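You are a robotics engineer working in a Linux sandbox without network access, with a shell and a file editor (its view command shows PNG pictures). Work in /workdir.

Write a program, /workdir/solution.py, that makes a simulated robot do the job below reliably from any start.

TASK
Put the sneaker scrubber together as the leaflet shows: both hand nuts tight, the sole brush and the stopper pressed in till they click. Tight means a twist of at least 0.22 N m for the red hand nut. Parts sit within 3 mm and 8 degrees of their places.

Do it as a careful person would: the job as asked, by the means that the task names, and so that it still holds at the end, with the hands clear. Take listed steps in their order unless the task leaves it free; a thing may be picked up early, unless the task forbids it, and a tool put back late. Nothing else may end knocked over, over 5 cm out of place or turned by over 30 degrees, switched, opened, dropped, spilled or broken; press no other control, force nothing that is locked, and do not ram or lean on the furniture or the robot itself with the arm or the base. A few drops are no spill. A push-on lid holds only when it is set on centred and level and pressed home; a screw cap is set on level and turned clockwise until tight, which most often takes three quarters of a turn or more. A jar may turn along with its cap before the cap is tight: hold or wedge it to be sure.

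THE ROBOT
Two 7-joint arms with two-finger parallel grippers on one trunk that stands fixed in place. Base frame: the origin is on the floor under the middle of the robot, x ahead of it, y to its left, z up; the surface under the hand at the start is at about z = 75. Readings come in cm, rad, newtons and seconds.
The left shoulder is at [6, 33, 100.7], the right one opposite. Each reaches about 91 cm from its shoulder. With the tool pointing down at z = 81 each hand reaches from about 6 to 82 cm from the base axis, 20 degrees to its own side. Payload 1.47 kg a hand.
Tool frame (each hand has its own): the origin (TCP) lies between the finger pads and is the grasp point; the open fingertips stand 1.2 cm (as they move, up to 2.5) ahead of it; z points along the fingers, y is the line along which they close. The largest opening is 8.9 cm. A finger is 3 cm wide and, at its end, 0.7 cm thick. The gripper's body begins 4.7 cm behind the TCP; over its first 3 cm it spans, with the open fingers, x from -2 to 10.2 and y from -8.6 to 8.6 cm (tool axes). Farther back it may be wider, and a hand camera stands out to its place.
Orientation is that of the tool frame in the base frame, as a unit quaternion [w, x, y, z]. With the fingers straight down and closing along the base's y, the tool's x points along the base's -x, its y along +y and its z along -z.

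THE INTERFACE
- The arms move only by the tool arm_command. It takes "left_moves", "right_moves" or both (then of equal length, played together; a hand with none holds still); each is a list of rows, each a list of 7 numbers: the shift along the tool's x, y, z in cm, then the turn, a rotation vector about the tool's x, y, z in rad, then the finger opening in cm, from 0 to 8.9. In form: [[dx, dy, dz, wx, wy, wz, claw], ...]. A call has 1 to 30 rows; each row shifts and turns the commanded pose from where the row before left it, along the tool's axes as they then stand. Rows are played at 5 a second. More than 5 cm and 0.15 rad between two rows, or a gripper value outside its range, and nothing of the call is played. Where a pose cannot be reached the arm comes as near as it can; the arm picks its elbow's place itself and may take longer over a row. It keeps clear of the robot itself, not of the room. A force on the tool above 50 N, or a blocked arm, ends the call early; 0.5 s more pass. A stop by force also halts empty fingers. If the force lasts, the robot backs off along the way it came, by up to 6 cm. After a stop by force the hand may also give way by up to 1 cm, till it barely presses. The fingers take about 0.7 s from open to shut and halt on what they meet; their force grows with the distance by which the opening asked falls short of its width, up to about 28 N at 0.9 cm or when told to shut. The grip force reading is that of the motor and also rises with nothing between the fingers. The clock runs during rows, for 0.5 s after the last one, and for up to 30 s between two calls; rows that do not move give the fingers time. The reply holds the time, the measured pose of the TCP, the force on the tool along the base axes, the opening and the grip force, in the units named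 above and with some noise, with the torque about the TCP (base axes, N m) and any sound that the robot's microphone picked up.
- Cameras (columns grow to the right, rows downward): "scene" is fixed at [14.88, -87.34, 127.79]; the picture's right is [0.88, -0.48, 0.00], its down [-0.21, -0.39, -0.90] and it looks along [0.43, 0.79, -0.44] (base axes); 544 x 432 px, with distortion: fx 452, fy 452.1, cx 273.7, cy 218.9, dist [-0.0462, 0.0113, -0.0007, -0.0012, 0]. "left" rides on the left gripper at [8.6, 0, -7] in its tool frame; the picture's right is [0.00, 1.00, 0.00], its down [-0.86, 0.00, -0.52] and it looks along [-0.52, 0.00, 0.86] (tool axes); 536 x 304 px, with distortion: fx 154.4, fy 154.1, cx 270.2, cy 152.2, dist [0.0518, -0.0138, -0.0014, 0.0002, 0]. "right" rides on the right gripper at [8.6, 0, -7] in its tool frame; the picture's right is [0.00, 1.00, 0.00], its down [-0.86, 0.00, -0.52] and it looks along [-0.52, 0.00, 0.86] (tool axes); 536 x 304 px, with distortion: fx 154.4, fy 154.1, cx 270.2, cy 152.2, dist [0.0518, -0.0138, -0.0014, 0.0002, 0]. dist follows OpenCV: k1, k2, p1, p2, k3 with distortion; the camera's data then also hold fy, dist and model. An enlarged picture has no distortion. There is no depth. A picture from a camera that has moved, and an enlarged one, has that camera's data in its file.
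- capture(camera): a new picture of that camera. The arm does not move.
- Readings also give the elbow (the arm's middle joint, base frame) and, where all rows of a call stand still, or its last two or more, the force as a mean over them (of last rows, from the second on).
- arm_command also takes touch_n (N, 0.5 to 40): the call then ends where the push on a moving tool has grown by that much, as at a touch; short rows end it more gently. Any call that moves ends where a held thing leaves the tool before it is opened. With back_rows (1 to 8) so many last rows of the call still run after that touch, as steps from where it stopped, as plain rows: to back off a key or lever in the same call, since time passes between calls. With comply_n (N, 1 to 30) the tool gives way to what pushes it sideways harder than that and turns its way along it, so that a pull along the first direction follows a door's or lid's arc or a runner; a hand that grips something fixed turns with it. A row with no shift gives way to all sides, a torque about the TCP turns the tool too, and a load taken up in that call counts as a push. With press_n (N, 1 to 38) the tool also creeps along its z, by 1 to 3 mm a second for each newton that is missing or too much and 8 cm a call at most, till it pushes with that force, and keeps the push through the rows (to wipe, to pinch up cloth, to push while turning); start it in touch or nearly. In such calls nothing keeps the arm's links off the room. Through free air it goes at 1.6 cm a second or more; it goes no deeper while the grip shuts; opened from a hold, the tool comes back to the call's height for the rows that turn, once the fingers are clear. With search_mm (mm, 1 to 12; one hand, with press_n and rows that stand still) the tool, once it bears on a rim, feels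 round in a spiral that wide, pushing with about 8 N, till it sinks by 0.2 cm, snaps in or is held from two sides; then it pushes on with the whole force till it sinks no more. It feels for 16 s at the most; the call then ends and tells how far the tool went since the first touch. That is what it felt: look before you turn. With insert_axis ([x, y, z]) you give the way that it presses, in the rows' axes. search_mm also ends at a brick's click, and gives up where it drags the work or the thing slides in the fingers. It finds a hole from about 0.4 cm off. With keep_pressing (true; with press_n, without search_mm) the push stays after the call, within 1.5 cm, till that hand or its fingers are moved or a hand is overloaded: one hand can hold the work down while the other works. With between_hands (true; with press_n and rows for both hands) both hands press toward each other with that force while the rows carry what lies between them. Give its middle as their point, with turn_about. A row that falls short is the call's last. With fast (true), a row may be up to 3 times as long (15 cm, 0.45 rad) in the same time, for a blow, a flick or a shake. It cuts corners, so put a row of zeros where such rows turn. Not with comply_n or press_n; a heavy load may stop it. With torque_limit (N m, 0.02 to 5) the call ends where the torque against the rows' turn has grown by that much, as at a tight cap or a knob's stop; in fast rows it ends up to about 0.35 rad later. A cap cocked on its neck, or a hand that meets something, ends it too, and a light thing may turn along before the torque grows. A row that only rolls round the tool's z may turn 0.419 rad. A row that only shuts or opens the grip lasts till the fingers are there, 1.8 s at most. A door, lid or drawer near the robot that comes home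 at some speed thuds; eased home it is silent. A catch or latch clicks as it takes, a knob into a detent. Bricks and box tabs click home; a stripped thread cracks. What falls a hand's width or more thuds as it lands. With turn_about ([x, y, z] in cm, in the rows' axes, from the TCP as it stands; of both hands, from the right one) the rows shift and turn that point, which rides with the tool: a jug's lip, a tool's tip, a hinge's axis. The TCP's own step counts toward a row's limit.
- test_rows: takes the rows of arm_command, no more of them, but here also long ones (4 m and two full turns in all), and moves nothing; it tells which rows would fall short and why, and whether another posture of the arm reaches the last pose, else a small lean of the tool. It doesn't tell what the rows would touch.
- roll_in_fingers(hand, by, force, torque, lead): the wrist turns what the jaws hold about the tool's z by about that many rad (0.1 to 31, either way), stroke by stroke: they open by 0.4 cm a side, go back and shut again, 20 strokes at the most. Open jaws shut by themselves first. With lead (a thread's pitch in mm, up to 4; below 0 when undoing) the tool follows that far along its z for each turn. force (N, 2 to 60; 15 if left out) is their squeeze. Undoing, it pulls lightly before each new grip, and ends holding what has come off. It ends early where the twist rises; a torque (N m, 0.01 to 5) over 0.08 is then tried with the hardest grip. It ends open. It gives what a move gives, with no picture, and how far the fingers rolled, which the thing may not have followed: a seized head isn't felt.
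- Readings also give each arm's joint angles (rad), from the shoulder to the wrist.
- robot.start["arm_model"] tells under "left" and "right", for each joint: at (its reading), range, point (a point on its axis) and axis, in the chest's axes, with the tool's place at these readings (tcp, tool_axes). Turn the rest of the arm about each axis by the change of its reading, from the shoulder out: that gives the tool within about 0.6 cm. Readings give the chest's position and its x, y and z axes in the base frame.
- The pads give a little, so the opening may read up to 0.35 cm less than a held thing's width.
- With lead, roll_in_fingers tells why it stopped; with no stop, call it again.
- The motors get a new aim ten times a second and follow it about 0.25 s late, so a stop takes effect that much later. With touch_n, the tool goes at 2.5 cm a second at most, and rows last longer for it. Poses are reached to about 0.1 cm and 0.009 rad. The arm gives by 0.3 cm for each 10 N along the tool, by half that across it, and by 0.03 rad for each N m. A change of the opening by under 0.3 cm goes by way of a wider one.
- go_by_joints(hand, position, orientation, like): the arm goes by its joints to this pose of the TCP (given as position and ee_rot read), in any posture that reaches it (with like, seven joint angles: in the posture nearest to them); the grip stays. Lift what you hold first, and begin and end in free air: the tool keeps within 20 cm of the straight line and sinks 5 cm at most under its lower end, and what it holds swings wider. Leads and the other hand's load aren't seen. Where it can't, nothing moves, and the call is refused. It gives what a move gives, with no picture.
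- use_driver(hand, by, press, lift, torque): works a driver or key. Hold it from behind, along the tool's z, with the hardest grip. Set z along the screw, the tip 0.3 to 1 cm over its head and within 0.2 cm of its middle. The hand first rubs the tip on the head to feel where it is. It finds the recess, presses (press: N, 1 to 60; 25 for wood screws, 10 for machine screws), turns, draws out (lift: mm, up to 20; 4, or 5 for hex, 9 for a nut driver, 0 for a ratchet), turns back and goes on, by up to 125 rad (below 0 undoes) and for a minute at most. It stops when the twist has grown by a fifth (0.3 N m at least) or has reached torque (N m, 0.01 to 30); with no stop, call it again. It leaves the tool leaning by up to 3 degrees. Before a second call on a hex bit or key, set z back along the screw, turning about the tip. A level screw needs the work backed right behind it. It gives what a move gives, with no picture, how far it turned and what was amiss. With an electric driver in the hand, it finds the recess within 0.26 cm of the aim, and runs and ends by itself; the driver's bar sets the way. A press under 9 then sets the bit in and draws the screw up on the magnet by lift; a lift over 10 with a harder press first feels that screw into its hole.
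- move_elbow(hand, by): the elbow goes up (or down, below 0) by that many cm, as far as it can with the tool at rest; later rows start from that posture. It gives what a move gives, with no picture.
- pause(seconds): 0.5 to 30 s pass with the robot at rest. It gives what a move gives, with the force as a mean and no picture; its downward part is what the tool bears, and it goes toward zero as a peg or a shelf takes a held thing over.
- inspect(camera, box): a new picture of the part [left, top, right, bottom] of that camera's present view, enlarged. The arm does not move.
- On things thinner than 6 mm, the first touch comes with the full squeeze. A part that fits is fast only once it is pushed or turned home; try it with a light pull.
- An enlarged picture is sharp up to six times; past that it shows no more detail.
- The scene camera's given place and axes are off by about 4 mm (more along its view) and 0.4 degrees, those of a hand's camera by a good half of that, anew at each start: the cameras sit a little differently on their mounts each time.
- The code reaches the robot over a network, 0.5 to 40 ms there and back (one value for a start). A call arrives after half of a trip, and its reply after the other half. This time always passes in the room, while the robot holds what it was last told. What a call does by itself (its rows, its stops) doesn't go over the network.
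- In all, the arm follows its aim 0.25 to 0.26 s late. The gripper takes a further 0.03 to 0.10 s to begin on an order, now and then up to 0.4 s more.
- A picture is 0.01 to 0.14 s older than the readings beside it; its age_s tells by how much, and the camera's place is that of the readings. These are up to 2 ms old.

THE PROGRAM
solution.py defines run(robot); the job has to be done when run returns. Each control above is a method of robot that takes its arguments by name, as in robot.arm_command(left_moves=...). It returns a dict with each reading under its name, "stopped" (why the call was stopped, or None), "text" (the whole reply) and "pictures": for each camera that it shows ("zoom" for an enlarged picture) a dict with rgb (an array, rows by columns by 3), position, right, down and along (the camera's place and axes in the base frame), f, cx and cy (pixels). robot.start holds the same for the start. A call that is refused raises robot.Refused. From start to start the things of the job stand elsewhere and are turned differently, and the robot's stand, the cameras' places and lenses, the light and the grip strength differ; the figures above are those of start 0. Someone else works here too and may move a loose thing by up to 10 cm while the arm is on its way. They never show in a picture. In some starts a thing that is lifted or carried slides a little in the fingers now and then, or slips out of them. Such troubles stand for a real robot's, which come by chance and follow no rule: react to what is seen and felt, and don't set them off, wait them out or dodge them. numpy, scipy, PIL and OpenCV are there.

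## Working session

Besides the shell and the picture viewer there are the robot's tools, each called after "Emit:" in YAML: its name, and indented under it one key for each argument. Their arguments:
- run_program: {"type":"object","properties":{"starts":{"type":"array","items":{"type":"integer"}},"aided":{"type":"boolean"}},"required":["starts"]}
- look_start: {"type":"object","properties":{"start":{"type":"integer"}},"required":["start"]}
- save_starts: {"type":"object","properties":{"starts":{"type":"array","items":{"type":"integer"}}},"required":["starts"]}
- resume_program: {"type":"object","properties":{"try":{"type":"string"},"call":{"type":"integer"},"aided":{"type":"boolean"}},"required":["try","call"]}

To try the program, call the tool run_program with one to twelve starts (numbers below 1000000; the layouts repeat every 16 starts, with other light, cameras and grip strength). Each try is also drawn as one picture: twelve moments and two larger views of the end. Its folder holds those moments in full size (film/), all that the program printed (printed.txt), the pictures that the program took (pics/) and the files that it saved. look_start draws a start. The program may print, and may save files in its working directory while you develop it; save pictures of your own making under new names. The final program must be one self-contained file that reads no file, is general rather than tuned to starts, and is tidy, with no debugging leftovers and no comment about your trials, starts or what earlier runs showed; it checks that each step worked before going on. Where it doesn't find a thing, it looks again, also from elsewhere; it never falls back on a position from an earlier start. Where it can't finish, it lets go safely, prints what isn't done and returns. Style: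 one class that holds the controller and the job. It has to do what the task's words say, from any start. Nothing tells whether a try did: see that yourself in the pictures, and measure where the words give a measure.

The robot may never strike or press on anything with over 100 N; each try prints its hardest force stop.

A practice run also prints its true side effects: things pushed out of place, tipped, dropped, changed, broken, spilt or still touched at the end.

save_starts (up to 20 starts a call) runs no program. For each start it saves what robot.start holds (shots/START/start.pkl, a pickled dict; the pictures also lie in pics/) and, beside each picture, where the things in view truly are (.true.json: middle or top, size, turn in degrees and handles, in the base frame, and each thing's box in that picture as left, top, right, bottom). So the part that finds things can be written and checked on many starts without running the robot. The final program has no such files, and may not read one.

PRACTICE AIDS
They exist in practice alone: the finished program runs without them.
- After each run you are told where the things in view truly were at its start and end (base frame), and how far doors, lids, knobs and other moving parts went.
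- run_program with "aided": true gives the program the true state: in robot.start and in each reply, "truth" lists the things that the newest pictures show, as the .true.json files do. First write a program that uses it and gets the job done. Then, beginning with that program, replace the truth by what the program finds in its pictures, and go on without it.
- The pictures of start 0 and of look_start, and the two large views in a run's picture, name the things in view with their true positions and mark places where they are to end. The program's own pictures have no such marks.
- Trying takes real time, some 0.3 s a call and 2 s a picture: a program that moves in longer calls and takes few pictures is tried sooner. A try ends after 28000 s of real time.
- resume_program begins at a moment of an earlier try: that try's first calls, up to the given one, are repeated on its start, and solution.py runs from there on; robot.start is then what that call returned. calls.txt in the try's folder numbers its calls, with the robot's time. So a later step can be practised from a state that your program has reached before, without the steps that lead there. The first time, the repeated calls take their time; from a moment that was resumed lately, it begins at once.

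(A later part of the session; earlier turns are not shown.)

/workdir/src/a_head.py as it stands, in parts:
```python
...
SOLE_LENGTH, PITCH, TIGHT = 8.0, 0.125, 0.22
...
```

```bash
cd /workdir; cat src/c_arm.py; sed -n 1,330p src/d_job.py
```

```text
# ---------------------------------------------------------------- arms and hands

def fingertip(opening):
    """How far the fingertips stand ahead of the TCP."""
    return np.sqrt(5.5 ** 2 - (opening / 2 - 0.9) ** 2) - 3.004


def grip_offset(kind, tilt):
    """The middle of a held part's underside, in the tool frame."""
    inset = 1.5 * (1 - tilt / (np.pi / 4)) ** 1.5
    level = np.stack([inset, 0 * inset, 0 * inset - kind.floor], -1)
    return np.einsum("...i,...ij->...j", level, attitude(0, tilt)) + [-1.5, 0, fingertip(kind.width)]


def loose_grip(kind):
    """The opening at which the fingers pass a part freely."""
    return min(kind.width + 1.3, WIDEST)


def lowest_hold(kind):
    """How low a part's underside can be held before a spindle's tip nears the camera."""
    return max(kind.seat, SPINDLE_TOP - 12.2 - kind.floor) if kind in STACK else kind.seat


def stance(point, heading, tilt, offset):
    """The stance(s) that bring a point of the tool frame, offset, to a point of the room."""
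    heading, tilt = np.broadcast_arrays(heading, tilt)
    tcp = point - np.einsum("...ij,...j->...i", attitude(heading, tilt), offset)
    return np.concatenate([tcp, heading[..., None], tilt[..., None]], -1)


def at_height(point, z):
    return np.multiply(point, [1, 1, 0]) + np.multiply.outer(z, UP)


def hand_shape(opening):
    """Balls (x, y, z, radius) in the tool frame that cover the gripper and its camera."""
    tip, pad = fingertip(opening), opening / 2
    finger = [[x, pad + 0.55, tip - back, 0.75] for x in (-0.9, 0.9) for back in (0.6, 2.0, 3.4)]
    finger += [[0, pad + 1.6, tip - 5.2, 1.7], [0, 3.6 + 0.82 * pad, tip - 7.3, 1.7], [0, 4, -7, 2]]
    body = [[0.4, 0, -7, 2.8], [0, 0, -10, 4], [0, 0, -14, 4.3], [0, 0, -19, 4.7], [0, 0, -24, 5.2],
            [-4.3, 0, -10, 2.2], [9, 0, -8.3, 2.2], [6.2, 0, -10.5, 1.3]]
    return np.vstack([finger, np.multiply(finger, [1, -1, 1, 1]), body])


def chain(arm, joints):
    """TCP, tool axes, joint axes and joint points for rows of joint angles."""
    turn, shift, axes, points = np.tile(arm["chest_axes"], (len(joints), 1, 1)), arm["chest"], [], []
    for axis, point, angle in zip(arm["axis"], arm["point"], (joints - arm["at"]).T):
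        axes.append(turn @ axis)
        points.append(turn @ point + shift)
        turn = turn @ Rotation.from_rotvec(np.outer(angle, axis)).as_matrix()
        shift = points[-1] - turn @ point
    return turn @ arm["tcp"] + shift, turn @ arm["tool_axes"].T, np.stack(axes, 1), np.stack(points, 1)


def follow(arm, joints, stances):
    """The least change of the joints towards nearby stances, as the arm itself makes it."""
    wanted = attitude(stances[:, 3], stances[:, 4])
    for _ in range(3):
        tcp, tool, axes, points = chain(arm, joints)
        slope = np.concatenate([np.cross(axes, tcp[:, None] - points) / 100, axes], 2)
        error = np.hstack([(stances[:, :3] - tcp) / 100, np.cross(tool, wanted, axis=1).sum(2) / 2])
        step = slope @ np.linalg.solve(slope.transpose(0, 2, 1) @ slope + 1e-5 * np.eye(6), error[..., None])
        joints = joints + np.clip(step[..., 0], -0.4, 0.4)
    return joints


def balls(tcp, tool, axes, points, shape):
    """Centres and radii of the balls that cover a hand, its wrist, its forearm and its elbow."""
    wrist = np.array([[0, 2, 4.6], [0, -2, 4.6], [0, -6, 4.6], [-6, -5, 4.8], [-12, -2.5, 5.2], [-18, 0, 5.8]])
    links = np.array([[0, 0.45, 0.55, 3.8], [0.72, 0.28, 0, 8.5], [1, 0, 0, 10.5]])
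    centres = [tcp[:, None] + shape[:, :3] @ tool.transpose(0, 2, 1),
               points[:, [4]] + wrist[:, :2] @ axes[:, 4:6], links[:, :3] @ points[:, [3, 4, 6]]]
    return np.concatenate(centres, 1), np.concatenate([shape[:, 3], wrist[:, 2], links[:, 3]])


def outside(*lengths):
    """Distance from a block, given the signed distances from its faces."""
    return np.sqrt(sum(np.maximum(length, 0) ** 2 for length in lengths))


class ScrubberAssembly:
    """Finds the kit, plans each hand's way and fits the parts one after another."""

    PARK_JOINTS = [-0.28, -0.68, 0.26, 2.41, 0.23, 0.89, -0.13]
    CLEAR = SPINDLE_TOP + 2.5
    DETOUR = 20  # the cost of setting a part down on the way

    def __init__(self, robot):
        self.robot = robot
        self.reading = robot.start
        self.arms, self.aim, self.stance, self.opening = {}, {}, {}, {}
        for hand in HANDS:
            self.arms[hand] = {key: np.array(value, float) for key, value in robot.start["arm_model"][hand].items()}
            self.arms[hand].update(chest=np.array(robot.start["chest position"]),
                                   chest_axes=np.transpose(robot.start["chest axes"]))
            self.stance[hand], self.opening[hand] = np.zeros(5), 8.0
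            self.resync(hand)
        self.mounts = {hand: np.zeros(6) for hand in HANDS}
        self.white = {}
        self.base = self.leaflet = self.wall = self.clutter = self.route = None
        self.parts, self.berths, self.todo = [], [], list(STEPS)
        self.turned, self.last_seen = {}, np.array([55.0, 0.0])

    # ------------------------------------------------------------ moving

    def sense(self, hand, name):
        return np.array(self.reading[f"{hand}_{name}"], float)

    def pose(self, hand):
        return self.sense(hand, "position"), Rotation.from_quat(np.roll(self.sense(hand, "ee_rot"), -1)).as_matrix()

    def resync(self, hand):
        """Take the measured pose as the commanded one, as the robot does after a stop."""
        tcp, tool = self.aim[hand] = self.pose(hand)
        heading = self.stance[hand][3]
        heading += wrap(np.arctan2(tool[0, 1], -tool[1, 1]) - heading)
        self.stance[hand] = np.array([*tcp, heading, np.arcsin(tool[2, 0])])

    def move(self, hand, *goals, opening=None, step=4.0, swing=0.14, still=0, exact=True, **guard):
        """Go straight from stance to stance. A guard's stop gives False; other stops raise."""
        self.opening[hand] = opening = float(self.opening[hand] if opening is None else opening)
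        rows = []
        for goal in goals:
            change = goal - self.stance[hand]
            count = int(max(np.linalg.norm(change[:3]) / step, np.linalg.norm(change[3:]) / swing)) + 1
            for point in np.linspace(self.stance[hand], goal, count + 1)[1:]:
                tcp, tool = self.aim[hand]
                # The robot rounds each row, so the remainder is carried into the next one.
                shift = np.round((point[:3] - tcp) @ tool, 2)
                turn = np.round(Rotation.from_matrix(tool.T @ attitude(*point[3:])).as_rotvec(), 3)
                self.aim[hand] = tcp + tool @ shift, tool @ Rotation.from_rotvec(turn).as_matrix()
                rows.append([*shift.tolist(), *turn.tolist(), opening])
            self.stance[hand] = np.array(goal)
        rows += [[0.0] * 6 + [opening]] * still
        heard = ""
        for first in range(0, len(rows), 30):
            self.reading = self.robot.arm_command(**{hand + "_moves": rows[first:first + 30]}, **guard)
            heard = self.reading["text"] = heard + self.reading["text"]
            stopped = self.reading["stopped"]
            if stopped or "out of reach" in heard:
                self.resync(hand)
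                if "asked" in stopped if stopped else not exact:
                    return False
                raise RuntimeError(stopped or "a pose was out of reach")
        return True

    def rise(self, hand, z, **options):
        """Lift the TCP straight up to z, or as near as the arm gets, unless it is higher already."""
        goal = self.stance[hand].copy()
        goal[2] = z
        return self.stance[hand][2] >= z or self.move(hand, goal, exact=False, **options)

    def park(self, hand):
        """Bring an empty hand out of the way, with its elbow tucked in and its wrist mid-range."""
        home = np.array([46.0, 31.0 * HANDS[hand], 110.0, 0.0, 0.5])
        tool = attitude(*home[3:])
        if abs(self.stance[hand] - home).max() < 0.3:
            return
        self.rise(hand, 104.0)
        if self.stance[hand][2] < self.CLEAR + 3:
            raise RuntimeError(f"the {hand} hand does not get clear of the spindles")
        try:
            self.reading = self.robot.go_by_joints(
                hand=hand, position=home[:3].tolist(), like=self.PARK_JOINTS,
                orientation=np.roll(Rotation.from_matrix(tool).as_quat(), 1).tolist())
        except self.robot.Refused:
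            self.move(hand, home)
        self.stance[hand], self.aim[hand] = home, (home[:3], tool)
        if self.reading["stopped"]:
            self.resync(hand)
            raise RuntimeError(self.reading["stopped"])

    def use(self, hand):
        """Leave the table to one hand."""
        self.park("right" if hand == "left" else "left")

    # ------------------------------------------------------------ looking

    def snap(self, hand, box):
        """An enlarged picture from a hand, its colours relative to the table's."""
        picture = self.robot.inspect(camera=hand, box=[float(edge) for edge in box])["pictures"]["zoom"]
        white = self.white.setdefault(hand, np.median(picture["rgb"], (0, 1)) + 1.0)
        tcp, tool = self.pose(hand)
        return mounted(dict(picture, rgb=np.float32(picture["rgb"] / white), hand=hand, tcp=tcp, tool=tool),
                       self.mounts[hand])

    def look(self, hand, point, radius):
        """An enlarged picture of what lies within radius of a point."""
        tcp, tool = self.pose(hand)
        camera = mounted(dict(self.robot.start["pictures"][hand], tcp=tcp, tool=tool), self.mounts[hand])
        size = np.array(camera["rgb"].shape[1::-1])
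        depth = (point - camera["eye"]) @ camera["axes"][:, 2]
        half = size * np.clip(radius * camera["f"] / depth / size[1], 1 / 12, 0.49)
        middle = np.clip(project(camera, point), half, size - half - 0.01)
        return self.snap(hand, [*(middle - half), *(middle + half)])

    def spot(self, hand, kind, point, within):
        """A close look for a part whose underside should be near a point."""
        view = self.look(hand, point + kind.height * UP, kind.radius + within)
        found = find_parts(view, kind, point, within)
        return found[0] if found else None

    def overlook(self, x, y):
        """A picture of a stretch of the table from high above."""
        hand = "left" if y > 5 else "right"
        self.use(hand)
        self.rise(hand, 104.0)
        self.move(hand, stance([x, y, 117.0], 0.0, 0.26, CAMERA_AT), opening=WIDEST, still=3)
        return self.snap(hand, [170, 48, 372, 165])

    def plausible(self, part):
        """Whether a part can lie where it seems to: not in the leaflet's print or in the base."""
        along, across, _ = to_frame(self.base, part.at)
        behind, aside, _ = to_frame(self.leaflet, part.at)
        if abs(along) > BODY_HALF[0] or abs(across) > BODY_HALF[1]:
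            return part.at[2] < PLATE and (behind < 0 or abs(aside) > LEAFLET_HALF)
        fixture = np.hypot(abs(along) - SPINDLE_X, across) < 4 or np.hypot(along, across - SOCKET_Y) < 1.5
        return part.at[2] > TABLE and not fixture

    def note_parts(self, views, levels):
        """Put the loose parts that the views show on the list, in place of what was there."""
        def overlap(one, other):
            return np.linalg.norm(one.at - other.at) < 0.7 * (one.kind.radius + other.kind.radius)

        found = [part for view in views for kind in KINDS if self.needed(kind) for z in levels
                 for part in find_parts(view, kind, at_height(view["eye"] - [1, 0, 0], z), (15, 27))]
        fresh = []
        for part in sorted(found, key=lambda part: -part.score):
            if part.score > 0.45 and self.plausible(part) and not any(overlap(part, other) for other in fresh):
                fresh.append(part)
        self.parts = fresh + [part for part in self.parts if not any(overlap(part, other) for other in fresh)]

    def survey(self):
        """Find the base, the leaflet and the parts, and calibrate both cameras on the base."""
        spots = [(58, 30), (75, 30), (40, 30), (58, -40), (40, -40), (40, -3), (58, -3), (75, -3), (75, -40)]
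        tiles = [self.overlook(x, y) for x, y in spots]
        score, base = find_base(tiles)
        if score < 0.25:
            raise RuntimeError("the base is not in sight")
        middle, views = to_world(base, PLATE * UP), []
        for hand in ("right", "left"):
            self.use(hand)
            away = middle - self.arms[hand]["point"][0]
            for turn, tilt, z in ((-0.8, 0.4, 111.0), (0.0, 0.78, 114.0), (0.0, 0.3, 118.0), (0.8, 0.4, 111.0)):
                heading = np.arctan2(away[1], away[0]) + turn * HANDS[hand]
                self.move(hand, stance(at_height(middle - [6, 0, 0], z), heading, tilt, CAMERA_AT), still=5)
                views.append(self.look(hand, middle, 11))
        base, mounts, agreeing = fit_base(views, base, self.mounts, (14, 6, 2.5, 2), True)
        if agreeing < 50:
            raise RuntimeError("the base could not be measured")
        self.base, self.mounts = base, mounts
        tiles = [mounted(tile, mounts[tile["hand"]]) for tile in tiles]
        self.leaflet = find_leaflet(tiles, base)
        self.parts = []
        self.note_parts(tiles, [TABLE])
        self.berths += [part.at for part in self.parts] + [to_world(base, TABLE * UP)]
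        self.wall, self.clutter = find_wall(tiles, self.berths), find_clutter(tiles, self.berths, self.parts)
        self.park("left")

    def needed(self, kind):
        return sum(wanted is kind and place not in self.turned for wanted, place in self.todo)

    def loose(self, kind):
        """The likeliest parts of a kind, as many as are still needed."""
        parts = sorted((part for part in self.parts if part.kind is kind), key=lambda part: -part.score)
        return parts[:self.needed(kind)]

    def forget(self, part):
        self.parts = [other for other in self.parts if other is not part]
        self.last_seen = part.at

    def search(self, kind):
        """Look over the table, from where a part was last seen outwards, until none of a kind is missing."""
        near = np.clip(self.last_seen[:2], (36, -42), (76, 30))
        spots = [(x, y) for x in (36, 50, 63, 76) for y in (-42, -18, 6, 30)]
        for x, y in [near] + sorted(spots, key=lambda spot: np.linalg.norm((spot - near) * [2, 1])):
            if len(self.loose(kind)) == self.needed(kind):
                break
            self.note_parts([self.overlook(x, y)], [TABLE, PLATE])
        for hand in HANDS:
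            self.park(hand)

    def base_in_place(self):
        """Whether a parked hand still sees the base where it was measured."""
        for hand in ("right", "left"):
            view = self.look(hand, to_world(self.base, PLATE * UP), 11)
            base, _, agreeing = fit_base([view], self.base, self.mounts, (5, 2.5, 2), False)
            if agreeing > 50 and abs((base - self.base) * [1, 1, SPINDLE_X]).max() < 0.2:
                return True
        return False

    # ------------------------------------------------------------ planning

    def posts(self, part=None, place=None):
        """Upright cylinders (x, y, radius, top) to avoid, but for one part and one place."""
        posts = [[*other.at[:2], other.kind.radius, other.at[2] + other.kind.height]
                 for other in self.parts if other.score > 0.55 and not (part and other.at is part.at)]
        posts += [[*to_world(self.base, at)[:2], 0.7, SPINDLE_TOP] for kind, at in STEPS if kind is NUT and at != place]
        posts += [[*to_world(self.base, at)[:2], kind.radius, kind.seat + kind.height]
                  for kind, at in STEPS if at != place and (kind, at) not in self.todo]
        return np.array(posts)

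    def hazard(self, hand, joints, stances, shape, posts):
        """Cost of postures: it grows near obstacles and the arm's limits, and is huge at them."""
        arm, idle = self.arms[hand], "right" if hand == "left" else "left"
        tcp, tool, axes, points = chain(arm, joints)
        centres, radii = balls(tcp, tool, axes, points, shape)
        x, y, z = centres.transpose(2, 0, 1)[..., None]
        along, across, height = to_frame(self.base, centres).transpose(2, 0, 1)
        behind, aside, _ = to_frame(self.leaflet, centres).transpose(2, 0, 1)
        distances, grid = self.clutter
        cells = ((centres[..., :2] - grid.origin) * grid.scale).transpose(2, 0, 1)
        gaps = np.min([
            outside(map_coordinates(distances, cells, order=1, mode="nearest"), height - CLUTTER_TOP),
            outside(np.hypot(x - posts[:, 0], y - posts[:, 1]) - posts[:, 2], z - posts[:, 3]).min(2),
            outside(abs(along) - BODY_HALF[0], abs(across) - BODY_HALF[1], height - PLATE),
            outside(0.95 * (LEAFLET_LEAN * (height - TABLE) - behind) - 0.5,
                    abs(aside) - LEAFLET_HALF - 0.5, height - LEAFLET_TOP),
            outside(x - 53, 21 - y * HANDS[idle], 106 - z)[..., 0],
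            self.wall - 0.5 - y[..., 0]], 0) - radii
        slack = np.minimum(joints - arm["range"][:, 0], arm["range"][:, 1] - joints)
        limbs = np.linalg.norm(points[:, [3, 4, 4]] - points[:, [1, 3, 1]], axis=2)
        spare = limbs @ [1, 1, -1]
        lost = np.linalg.norm(tcp - stances[:, :3], axis=1) > 0.3
        cost = (np.maximum(2 - gaps, 0) ** 2).sum(1) + (np.maximum(2.5 - 5 * slack, 0) ** 2).sum(1)
        cost += 0.3 * np.maximum(5 - spare, 0) ** 2 + 20 * np.maximum(0.5 - gaps.min(1), 0)
        return cost + BARRED * ((gaps.min(1) < -0.15) | (slack.min(1) < 0.15) | (spare < 1.2) | lost)

    def rehearse(self, hand, joints, start, goals, shape, posts, steps):
        """Simulate straight moves, one per row of goals; gives the last joints and the costs."""
        joints, worst, travel = np.broadcast_to(joints, (len(goals), 7)), 0, 0
        for share in np.arange(1, steps + 1) / steps:
            stances = start + share * (goals - start)
            before, joints = joints, follow(self.arms[hand], joints, stances)
            travel = travel + abs(joints - before).sum(1)
            worst = np.maximum(worst, self.hazard(hand, joints, stances, shape, posts))
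        return joints, worst + 0.2 * travel

    def reachable(self, hand, stances):
        """Ask the robot itself whether it can follow a way."""
        way = np.vstack([self.stance[hand], stances])
        way = np.vstack([np.linspace(a, b, 4, endpoint=False) for a, b in zip(way, way[1:])] + [way[-1]])
        tools = attitude(way[:, 3], way[:, 4])
        rows = [[*((b[:3] - a[:3]) @ tool).tolist(), *Rotation.from_matrix(tool.T @ then).as_rotvec().tolist(), 5.0]
                for a, b, tool, then in zip(way, way[1:], tools, tools[1:])]
        return "short" not in self.robot.test_rows(**{hand + "_moves": rows})["text"]

    def routes(self, hand, part, place, surcharge=0):
        """The best ways for one hand to take a part and bring it to a place."""
        kind, goal = part.kind, to_world(self.base, place)
        heights = (PLATE + 7, self.CLEAR) if kind in (STOPPER, SOLE) else (self.CLEAR,)
        pick = part.yaw + np.pi * np.array([-0.5, 0.5]) if kind.fold == 2 else np.radians(np.arange(-170, 171, 5))
        pick, tilt, height = (a.ravel() for a in np.meshgrid(wrap(pick), np.radians(kind.tilts), heights))
        offset, compromise = grip_offset(kind, tilt), np.radians(kind.tilts[0]) - tilt
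        over = stance(at_height(part.at, height), pick, tilt + np.clip(compromise, 0, 0.25), offset)
        low, grasp = (stance(part.at + z * UP, pick, tilt, offset) for z in (4, 0))
        wide, posts = hand_shape(loose_grip(kind)), self.posts(part)
        joints, cost = self.rehearse(hand, self.sense(hand, "joint angles"), self.stance[hand], over, wide, posts, 10)
        lowered, descent = self.rehearse(hand, joints, over, low, wide, posts, 5)
        cost += descent + self.rehearse(hand, lowered, low, grasp, wide, posts, 2)[1]
        cost += surcharge + 8 * abs(compromise) - 0.1 * HANDS[hand] * goal[1]

        period = TURN / (kind.fold or 12)
        turns = wrap(self.base[2] - part.yaw, period) * (kind.fold > 0) + period * np.arange(-9, 10)
        index, turn = (a.ravel() for a in np.meshgrid(np.argsort(cost)[:32], turns))
        keep = (abs(pick[index] + turn) < 3.3) & (cost[index] < BARRED)
        index, put = index[keep], (pick[index] + turn)[keep]
        if not len(index):
            return []
        above, home = (stance(at_height(goal, z), put, tilt[index], offset[index])
                       for z in (height[index], lowest_hold(kind)))
        joints, carry = self.rehearse(hand, joints[index], over[index], above, wide, posts, 10)
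        cost = cost[index] + carry + self.rehearse(hand, joints, above, home, wide, self.posts(part, place), 4)[1]
        return [SimpleNamespace(hand=hand, source=part.at, kind=kind, place=place, cost=cost[k], tilt=tilt[i],
                                offset=offset[i], pick=pick[i], put=put[k], over=over[i], low=low[i], above=above[k],
                                way=[over[i], low[i], grasp[i], over[i], above[k], home[k]])
                for k in np.argsort(cost)[:12] for i in [index[k]] if cost[k] < BARRED]

    def choose(self, routes):
        """The cheapest route that the robot can follow."""
        for route in sorted(routes, key=lambda route: route.cost):
            if self.reachable(route.hand, route.way):
                return route
        raise RuntimeError("no hand has a free way")

    def open_place(self, part):
        """The roomiest place for a part between the spots where the kit was laid out."""
        spots = np.array([(one + other) / 2 for one in self.berths for other in self.berths])
        places, posts = to_frame(self.base, spots), self.posts(part)
        room = np.min([outside(*(abs(places[:, :2]) - BODY_HALF).T) - 3, -to_frame(self.leaflet, spots)[:, 0] - 6,
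                       (np.linalg.norm(spots[:, None, :2] - posts[:, :2], axis=2) - posts[:, 2]).min(1)], 0)
        best = np.argmax(np.minimum(room, part.kind.radius + 4) - 0.05 * np.linalg.norm(spots[:, :2] - (45, 0), axis=1))
        return (*places[best, :2], 0)

    def options(self, hands, part, place):
        """Routes to a part's place and, if it lies too cramped for them, out to the open table."""
        routes = [route for hand in hands for route in self.routes(hand, part, place)]
        if all(route.cost > self.DETOUR for route in routes):
            kind = part.kind._replace(seat=TABLE, tilts=(30, 45, 38, 22, 15, 8, 0))
            grips = [(kind, 0)] + [(kind._replace(width=SOLE_LENGTH), TURN / 4)] * (part.kind is SOLE)
            for hand, (kind, turn) in product(hands, grips):
                twin = SimpleNamespace(kind=kind, at=part.at, yaw=part.yaw + turn)
                routes += self.routes(hand, twin, self.open_place(part), self.DETOUR)
        return routes

    def strokes(self, hand, place):
        """The best ways for one hand to turn a nut, from the heading pick back to the heading put."""
        nut, shape = to_world(self.base, place), hand_shape(loose_grip(NUT))
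        grid = np.meshgrid(np.arange(-30, 181, 15), (60, 90, 120, 180), (0, 15, 25, 35))
        pick, sweep, tilt = (np.radians(a.ravel()) for a in grid)
```

```bash
cd /workdir; sed -n 331,900p src/d_job.py; cat build.sh
```

```text
        offset = grip_offset(NUT, tilt)
        way = [stance(at_height(nut, z), heading, tilt, offset) for z, heading in
               ((self.CLEAR + 1, pick), (NUT.seat, pick), (NUT.seat, pick - sweep), (self.CLEAR + 3, pick - sweep))]
        joints, start, cost = self.sense(hand, "joint angles"), self.stance[hand], 25 / sweep
        for goals, steps in zip(way, (10, 1, 14, 1)):
            joints, more = self.rehearse(hand, joints, start, goals, shape, self.posts(place=place), steps)
            start, cost = goals, cost + more
        return [SimpleNamespace(hand=hand, source=None, kind=NUT, place=place, cost=cost[i], tilt=tilt[i],
                                offset=offset[i], pick=pick[i], put=pick[i] - sweep[i],
                                way=[goals[i] for goals in way])
                for i in np.argsort(cost)[:6] if cost[i] < BARRED]

    # ------------------------------------------------------------ handling

    def bring(self, point, heading, **options):
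        """Move the hand at work so that the underside of its part comes to a point."""
        route = self.route
        return self.move(route.hand, stance(point, heading, route.tilt, route.offset), **options)

    def target(self, z):
        return at_height(to_world(self.base, self.route.place), z)

    def held_at(self):
        tcp, tool = self.pose(self.route.hand)
        return tcp + tool @ self.route.offset

    def holding(self):
        route = self.route
        return (self.opening[route.hand] < route.kind.width
                and abs(self.sense(route.hand, "gripper_width") - route.kind.width) < 0.45)

    def approach(self, kind, place):
        """Bring a hand over a part of the kind, look at it and settle the route."""
        if not self.loose(kind):
            raise RuntimeError("none is in sight")
        side = to_world(self.base, place)[1] - self.base[1]
        for part in sorted(self.loose(kind), key=lambda part: -side * part.at[1]):
            routes = self.options(HANDS, part, place)
            if routes:
                break
        self.forget(part)
        self.route = route = self.choose(routes)
        self.move(route.hand, route.over, opening=loose_grip(route.kind), still=3)
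        seen = self.spot(route.hand, kind, part.at, 4.0)
        if not seen or seen.score < 0.4:
            raise RuntimeError("it is not where it was")
        self.route = self.choose(self.options([route.hand], seen, place))
        return seen

    def pick(self, part):
        """Go down over a part, make sure that it is still there, and grip it."""
        route, kind = self.route, part.kind
        hand = route.hand
        self.move(hand, route.over, route.low, opening=loose_grip(route.kind), step=3, still=3)
        seen = self.spot(hand, kind, part.at, 1.2)
        if not seen or seen.score < 0.3 or (kind.fold and abs(wrap(seen.yaw - part.yaw, TURN / kind.fold)) > 0.12):
            raise RuntimeError("it is not where it was")
        if kind.fold == 6 or np.linalg.norm(seen.at - part.at) > 0.3:
            route.source = seen.at
        if not self.bring(route.source, route.pick, step=0.4, still=3, touch_n=5):
            raise RuntimeError("the hand met something")
        self.move(hand, opening=0, still=3)
        if not self.holding():
            raise RuntimeError("the grip missed")
        tcp, tool = self.pose(hand)
        route.offset = (route.source - tcp) @ tool * [1, 0, 1]

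    def line_up(self):
        """Hover just over the place, and measure how the part sits in the fingers."""
        route = self.route
        hand, kind = route.hand, route.kind
        z = SPINDLE_TOP + 1.0 if kind in STACK else PLATE + 2.0
        self.bring(self.target(z + 1.5), route.put, step=1.5)
        if not self.bring(self.target(z), route.put, step=0.5, still=4, touch_n=6) or not self.holding():
            raise RuntimeError("it has slid in the fingers")
        seen = self.spot(hand, kind, self.held_at(), 1.2)
        if seen and (kind.fold == 6 or np.linalg.norm(seen.at - self.held_at()) > 0.35):
            tcp, tool = self.pose(hand)
            route.offset = (seen.at - tcp) @ tool
        if seen and kind.fold == 6:
            route.put += wrap(self.base[2] - seen.yaw, TURN / 6)
        self.bring(self.target(z - 0.3), route.put, step=0.3, still=2, touch_n=6)

    def thread(self):
        """Lower a bored part down its spindle, easing it wherever it catches."""
        route = self.route
        low, nudge, twist, last = lowest_hold(route.kind), np.zeros(3), 0.0, np.inf
        for attempt in range(8):
            for z, step in ((max(low - 0.3, HEX_TOP - 1), 0.25), (low - 0.2, 0.45)):
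                if self.held_at()[2] > z and not self.bring(self.target(z) + nudge, route.put + twist, step=step,
                                                            still=1, touch_n=min(8 + 2 * attempt, 12)):
                    break
            height = self.held_at()[2]
            if not self.holding():
                raise RuntimeError("it slipped out of the fingers")
            # A part that has slid down in the fingers meets its seat early, each time at the same height.
            if height < low + 0.2 or (route.kind is not NUT and height < low + 1.2 and abs(height - last) < 0.12):
                return
            self.move(route.hand, still=4)
            if height > SPINDLE_TOP - 0.6:
                nudge = 0.07 * np.sqrt(attempt) * spin(2.4 * attempt)[:, 0]
            else:
                nudge = np.clip(nudge + 0.02 * at_height(self.sense(route.hand, "force"), 0), -0.2, 0.2)
                twist = np.radians(4) * (attempt // 2) * (-1) ** attempt
            self.bring(self.target(height + 0.4) + nudge, route.put + twist, step=0.2)
            last = height
        raise RuntimeError("it does not go down the spindle")

    def press(self):
        """Push the stopper or the sole brush home until it clicks."""
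        route = self.route
        hand = route.hand
        self.bring(self.target(route.kind.seat - 0.5), route.put, step=0.12, still=2, touch_n=10)
        if "snap" not in self.reading["text"]:
            self.reading = self.robot.arm_command(**{hand + "_moves": [[0.0] * 7] * 3}, press_n=15, search_mm=5,
                                                  insert_axis=(-self.aim[hand][1][2]).tolist())
            self.resync(hand)
        if "snap" not in self.reading["text"]:
            raise RuntimeError("it did not click")

    def set_down(self, point, heading):
        """Lower the held part until it rests at a point."""
        self.bring(point + 3 * UP, heading, step=3)
        self.bring(point, heading, step=0.3, still=1, touch_n=4)
        self.last_seen = point

    def release(self):
        route = self.route
        width = np.clip(self.sense(route.hand, "gripper_width") + 0.4, loose_grip(route.kind), WIDEST)
        self.move(route.hand, opening=width, still=1)
        self.rise(route.hand, self.CLEAR + 4, step=2.5)

    def seated(self):
        """Whether the part is seen on its spindle from straight above."""
        route = self.route
        for z in (112.5, 116.0, 120.0):
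            self.move(route.hand, stance(self.target(z), route.put, route.tilt, CAMERA_AT), still=2, exact=False)
            if self.spot(route.hand, route.kind, self.target(route.kind.seat), 0.6):
                return True
        return False

    def sweep(self, heading, sink=0.0, swing=0.13, **options):
        """Swing the hand round the nut to a heading, ending at the height that its thread has reached."""
        route, start = self.route, self.stance[self.route.hand]
        z = max(NUT.seat - PITCH * self.turned[route.place] / TURN, NUT.seat - 0.85) - sink
        count = int(abs(heading - start[3]) / swing) + 1
        begin = start[3], start[2] + (attitude(*start[3:]) @ route.offset)[2]
        headings, heights = np.linspace(begin, (heading, z), count + 1)[1:].T
        return self.move(route.hand, *stance(self.target(heights), headings, route.tilt, route.offset), **options)

    def twist(self):
        """The torque with which the nut holds against being tightened."""
        hand = self.route.hand
        lever = (self.sense(hand, "position") - self.target(0)) / 100
        return (self.sense(hand, "ft_torque") + np.cross(lever, self.sense(hand, "force")))[2]

    def snug(self):
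        """Go on turning the gripped nut in small steps; whether its twist is then well over tight."""
        route, twists = self.route, [0.0, 0.0]
        while min(twists[-2:]) < 1.5 * TIGHT and self.stance[route.hand][3] > route.put:
            self.sweep(self.stance[route.hand][3] - 0.05, still=2)
            twists.append(self.twist())
        return np.sort(twists)[-2] > 1.25 * TIGHT

    def stroke(self, start, end, limit):
        """Grip the nut at one heading and turn it towards another; whether it has become tight."""
        route = self.route
        hand, turned = route.hand, self.turned[route.place]
        self.sweep(start, still=1)
        self.move(hand, opening=0, still=1)
        if not self.holding():
            del self.turned[route.place]
            raise RuntimeError("the nut is not on the spindle")
        sink = PITCH * (start - end) / TURN + 0.08 * (turned < TURN)
        free = self.sweep(end, sink, 0.13 if turned < 5.5 * TURN else 0.08, torque_limit=limit)
        self.turned[route.place] = max(turned + start - self.stance[hand][3], 0.0)
        tight = not free and end < start and self.snug()
        self.move(hand, opening=loose_grip(NUT), still=1)
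        return tight

    def screw(self, place):
        """Turn a nut down for as long as the arm keeps its posture; True once it is tight."""
        self.route = route = self.choose([stroke for hand in HANDS for stroke in self.strokes(hand, place)])
        hand = route.hand
        self.move(hand, route.way[0], opening=loose_grip(NUT))
        if not self.move(hand, route.way[1], step=0.5, still=2, touch_n=5):
            raise RuntimeError("the hand met something")
        tight, postures = False, []
        while not tight and (not postures or np.ptp(postures, axis=0).max() < 0.2):
            if self.turned[place] > 12 * TURN:
                raise RuntimeError("the nut does not tighten")
            tight = self.stroke(route.pick, route.put, 1.1 * TIGHT)
            postures.append(self.sense(hand, "joint angles"))
        if tight and self.turned[place] < 4 * TURN:
            self.stroke(route.put, route.pick, 4 * TIGHT)
            raise RuntimeError("the nut jammed before it was down")
        self.release()
        return tight

    def put_back(self):
        """Return a part that is still in the fingers to where it lay; False if it is gone or caught."""
        route = self.route
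        if route.source is None or not self.holding():
            return False
        if not self.rise(route.hand, route.above[2], step=0.5, touch_n=8):
            return False
        self.move(route.hand, route.over, route.low, step=3)
        self.set_down(route.source, route.pick)
        self.release()
        return True

    def clear_hands(self):
        """After a setback, empty the hand at work and park both, as far as that can be done."""
        steps = [self.put_back, self.release] if self.route else []
        for step in steps + [lambda hand=hand: self.park(hand) for hand in HANDS]:
            try:
                step()
            except (RuntimeError, self.robot.Refused) as setback:
                print(f"Clearing the hands: {setback}")

    # ------------------------------------------------------------ the job

    def fit(self, kind, place):
        """Fetch a part and put it in its place; False if it was only moved out into the open."""
        self.search(kind)
        self.pick(self.approach(kind, place))
        route = self.route
        self.move(route.hand, route.over, route.above, step=3)
        if route.place != place:
            self.set_down(self.target(TABLE), route.put)
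        elif kind in STACK:
            try:
                self.line_up()
                self.thread()
            except RuntimeError:
                if self.put_back():
                    raise
        else:
            self.line_up()
            self.press()
        self.release()
        if route.kind in STACK and not self.seated():
            raise RuntimeError("it is not seen on its spindle")
        return route.place == place

    def install(self, kind, place):
        """Take one step further towards having a part in its place; True once it is."""
        for hand in HANDS:
            self.park(hand)
        if self.base is None or not self.base_in_place():
            self.survey()
        if place in self.turned:
            return self.screw(place)
        fitted = self.fit(kind, place)
        if fitted and kind is NUT:
            self.turned[place] = 0.0
        return fitted and kind is not NUT

    def work(self):
        for hand in HANDS:
            self.rise(hand, 111.0)
        setbacks = 0
        while self.todo and setbacks < 8:
            self.route = None
            try:
                if self.install(*self.todo[0]):
                    self.todo.pop(0)
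                    setbacks = 0
            except (RuntimeError, self.robot.Refused) as setback:
                print(f"{self.todo[0][0].name}: {setback}")
                setbacks += 1
                self.clear_hands()
        self.route = None
        self.clear_hands()


def run(robot):
    job = ScrubberAssembly(robot)
    job.work()
    print("Not done: " + ", ".join(kind.name for kind, _ in job.todo) if job.todo else "The scrubber is assembled.")
#!/bin/sh
# build.sh [final]
cd /workdir; cat src/a_head.py src/b_vision.py src/c_arm.py src/d_job.py > dev/main.py
if [ "$1" = final ]; then cp dev/main.py solution.py; else cat dev/main.py dev/hook.py $1 > solution.py; fi
python3 -m py_compile solution.py
```

```bash
cd /workdir; cat dev/hook.py; cat dev/tw.py; ls runs | tail -8; python3 -m dev.tw runs/017*
```

```text
# ======== development hook ========
import pickle, time as _time
np.set_printoptions(precision=2, suppress=True, linewidth=200)
_log = open('log.txt', 'w')
def _p(job, *a): print('%7.1f' % job.reading['time'], '#%d' % job.robot.n, *a, file=_log, flush=True)
class _Robot:
    def __init__(s, r): s.r = r; s.start = r.start; s.Refused = r.Refused; s.n = 0; s.truth = r.start.get('truth')
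    def __getattr__(s, name):
        def call(**k):
            s.n += 1
            try: out = getattr(s.r, name)(**k)
            except s.Refused as e: _p(s.job, 'REFUSED', name, e); raise
            if out.get('truth'): s.truth = out['truth']
            ex = [l.replace('the force on the tool changed by as much as was asked','TOUCH').split('; the commanded')[0][:170] for l in out['text'].split('\n') if l and not l.startswith(('left_', 'right_', 'chest', 'time', 'stops so', 'every row', 'left joints', 'right joints'))]
            if ex and name != 'inspect': _p(s.job, '   >', name, ex)
            return out
        return call
def _wrap(name, after):
    f = getattr(ScrubberAssembly, name)
    def g(s, *a, **k):
        try: r = f(s, *a, **k)
        except RuntimeError as e:
            if not hasattr(e, 'told'): e.told = 1; _p(s, '!!! SETBACK in', name, e, [s.reading[h + '_gripper_width'] for h in HANDS])
            raise
        after(s, r, *a); return r
    setattr(ScrubberAssembly, name, g)
def _snap(s, v, *a):
    d = dict(v); d['white'] = s.white[v['hand']]; d['rgb'] = np.uint8(np.round(v['rgb'] * d['white'])); d['truth'] = s.robot.truth
    d['base'] = s.base; d['mounts'] = s.mounts
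    pickle.dump(d, open('v%04d.pkl' % s.robot.n, 'wb'))
def _spot(s, r, hand, kind, point, *a):
    pickle.dump((kind.name, point, a), open('s%04d.pkl' % s.robot.n, 'wb'))
    _p(s, '  spot', kind.name, point, *((r.at - point, 'yaw %.1f score %.2f' % (np.degrees(r.yaw), r.score)) if r else ('NONE',)))
def _state(tag):
    def f(s, r, *a):
        h = s.route.hand
        _p(s, ' ', tag, s.held_at() - (to_world(s.base, s.todo[0][1]) if s.base is not None else 0), 'F', s.sense(h, 'force'), 'w', s.sense(h, 'gripper_width'), 'q', s.sense(h, 'joint angles'))
    return f
def _choose(s, r, *a): _p(s, 'route', r.kind.name, r.hand, 'cost %.1f' % r.cost, 'tilt/pick/put', np.degrees([r.tilt, r.pick, r.put]).round(), '' if r.kind in KINDS else ('DETOUR', to_world(s.base, r.place)))
def _survey(s, r, *a):
    _p(s, 'base', s.base, 'leaflet', s.leaflet, s.mounts)
    _p(s, [(p.kind.name, *p.at[:2].round(1).tolist(), round(float(p.score), 2)) for p in s.parts])
def _save(s, r, *a):
    if not r: return
    d = {k: v for k, v in s.__dict__.items() if k not in ('robot', 'route', 'parts', 'todo', 'reading')}
    d['parts'] = [dict(vars(p), kind=p.kind.name) for p in s.parts]; d['left'] = len(s.todo) - 1
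    pickle.dump(d, open('state%04d.pkl' % s.robot.n, 'wb')); _p(s, 'DONE', a[0].name)
_wrap('snap', _snap); _wrap('spot', _spot); _wrap('choose', _choose); _wrap('note_parts', _survey); _wrap('install', _save)
for _n in ('line_up', 'thread', 'press', 'screw'): _wrap(_n, _state(_n))
def _bring(s, r, *a):
    if not r: _p(s, '     stop at', s.held_at() - s.target(0), 'F', s.sense(s.route.hand, 'force'))
_wrap('bring', _bring); _wrap('twist', lambda s, r: _p(s, '      twist %.2f' % r, 'w', s.sense(s.route.hand, 'gripper_width')))
_wrap('sweep', lambda s, r, *a: len(a) > 1 and _p(s, '   sweep %.2f' % (s.turned[s.route.place] / TURN), 'z %.2f' % s.held_at()[2], 'T', s.sense(s.route.hand, 'ft_torque'), 'F', s.sense(s.route.hand, 'force'), 'w', s.sense(s.route.hand, 'gripper_width'), s.sense(s.route.hand, 'joint angles')))
_fit = fit_base
def fit_base(views, base, *a):
    r = _fit(views, base, *a); print('          fit_base', (r[0] - base) * [1, 1, 57.3], r[2], file=_log); return r
_init = ScrubberAssembly.__init__
def _newinit(s, robot):
    r = _Robot(robot); r.job = s; _init(s, r); pickle.dump(r.truth, open('truth.pkl', 'wb'))
ScrubberAssembly.__init__ = _newinit
import sys,re
for d in sys.argv[1:]:
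    o=''
    for l in open(d+'/log.txt'):
        m=re.search(r'twist (\S+) w (\S+)',l)
        if m: o+=' '+m.group(1)[-3:].strip('.') if float(m.group(1))>=0 else ' -'+m.group(1)[-2:]
        if 'torque grew' in l: stop=1
        m=re.search(r'sweep (\S+)',l)
        if m and locals().get('stop'): o+=f' |{m.group(1)}:';stop=0
        if 'DONE hand nut' in l: print(d[5:],o);o=''
016_start20
016_start27
016_start28
016_start30
017_start19
017_start22
017_start28
017_start30
017_start19  |6.00: 23 17 20 22 12 16 17 17 14 29 28 27 25 35 23 30 24 19 21 13 07 37 35
017_start19  |6.00: 18 23 18 22 19 20 24 29 19 18 19 18 26 29 27 30 39 49
017_start22  |6.00: 08 17 15 25 21 24 08 22 14 09 19 -01 10 37 33 36 21 10 35 24 25 28 29 21 40 29 43 42
017_start22  |6.00: 05 26 02 09 18 02 15 14 24 13 28 29 28 23 33 10 22 24 27 40 42
017_start28  |6.00: 13 13 14 19 21 06 14 11 16 12 17 21 25 28 18 19 30 34 14 26 32 27 29 31 29 30 43 36
017_start28  |6.00: 12 19 14 25 19 23 20 30 23 23 32 14 20 37 23 29 29 30 36 33 30 28 23 13 09 15 16 -06 26 31 37 37
017_start30  |6.00: 13 06 18 18 24 21 22 22 21 12 26 15 28 17 30 10 38 40
017_start30  |6.00: 20 28 33 25 29 31 32 30 28 28 31 30 49 23 56 16 44 49
```

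```bash
cd /workdir; python3 - <<'E'
from dev.ed import *
sub(J,("return np.sort(twists)[-2] > 1.25 * TIGHT","return np.sort(twists)[-2] > 1.4 * TIGHT"))
E
./build.sh
```

```text
(no output)
```

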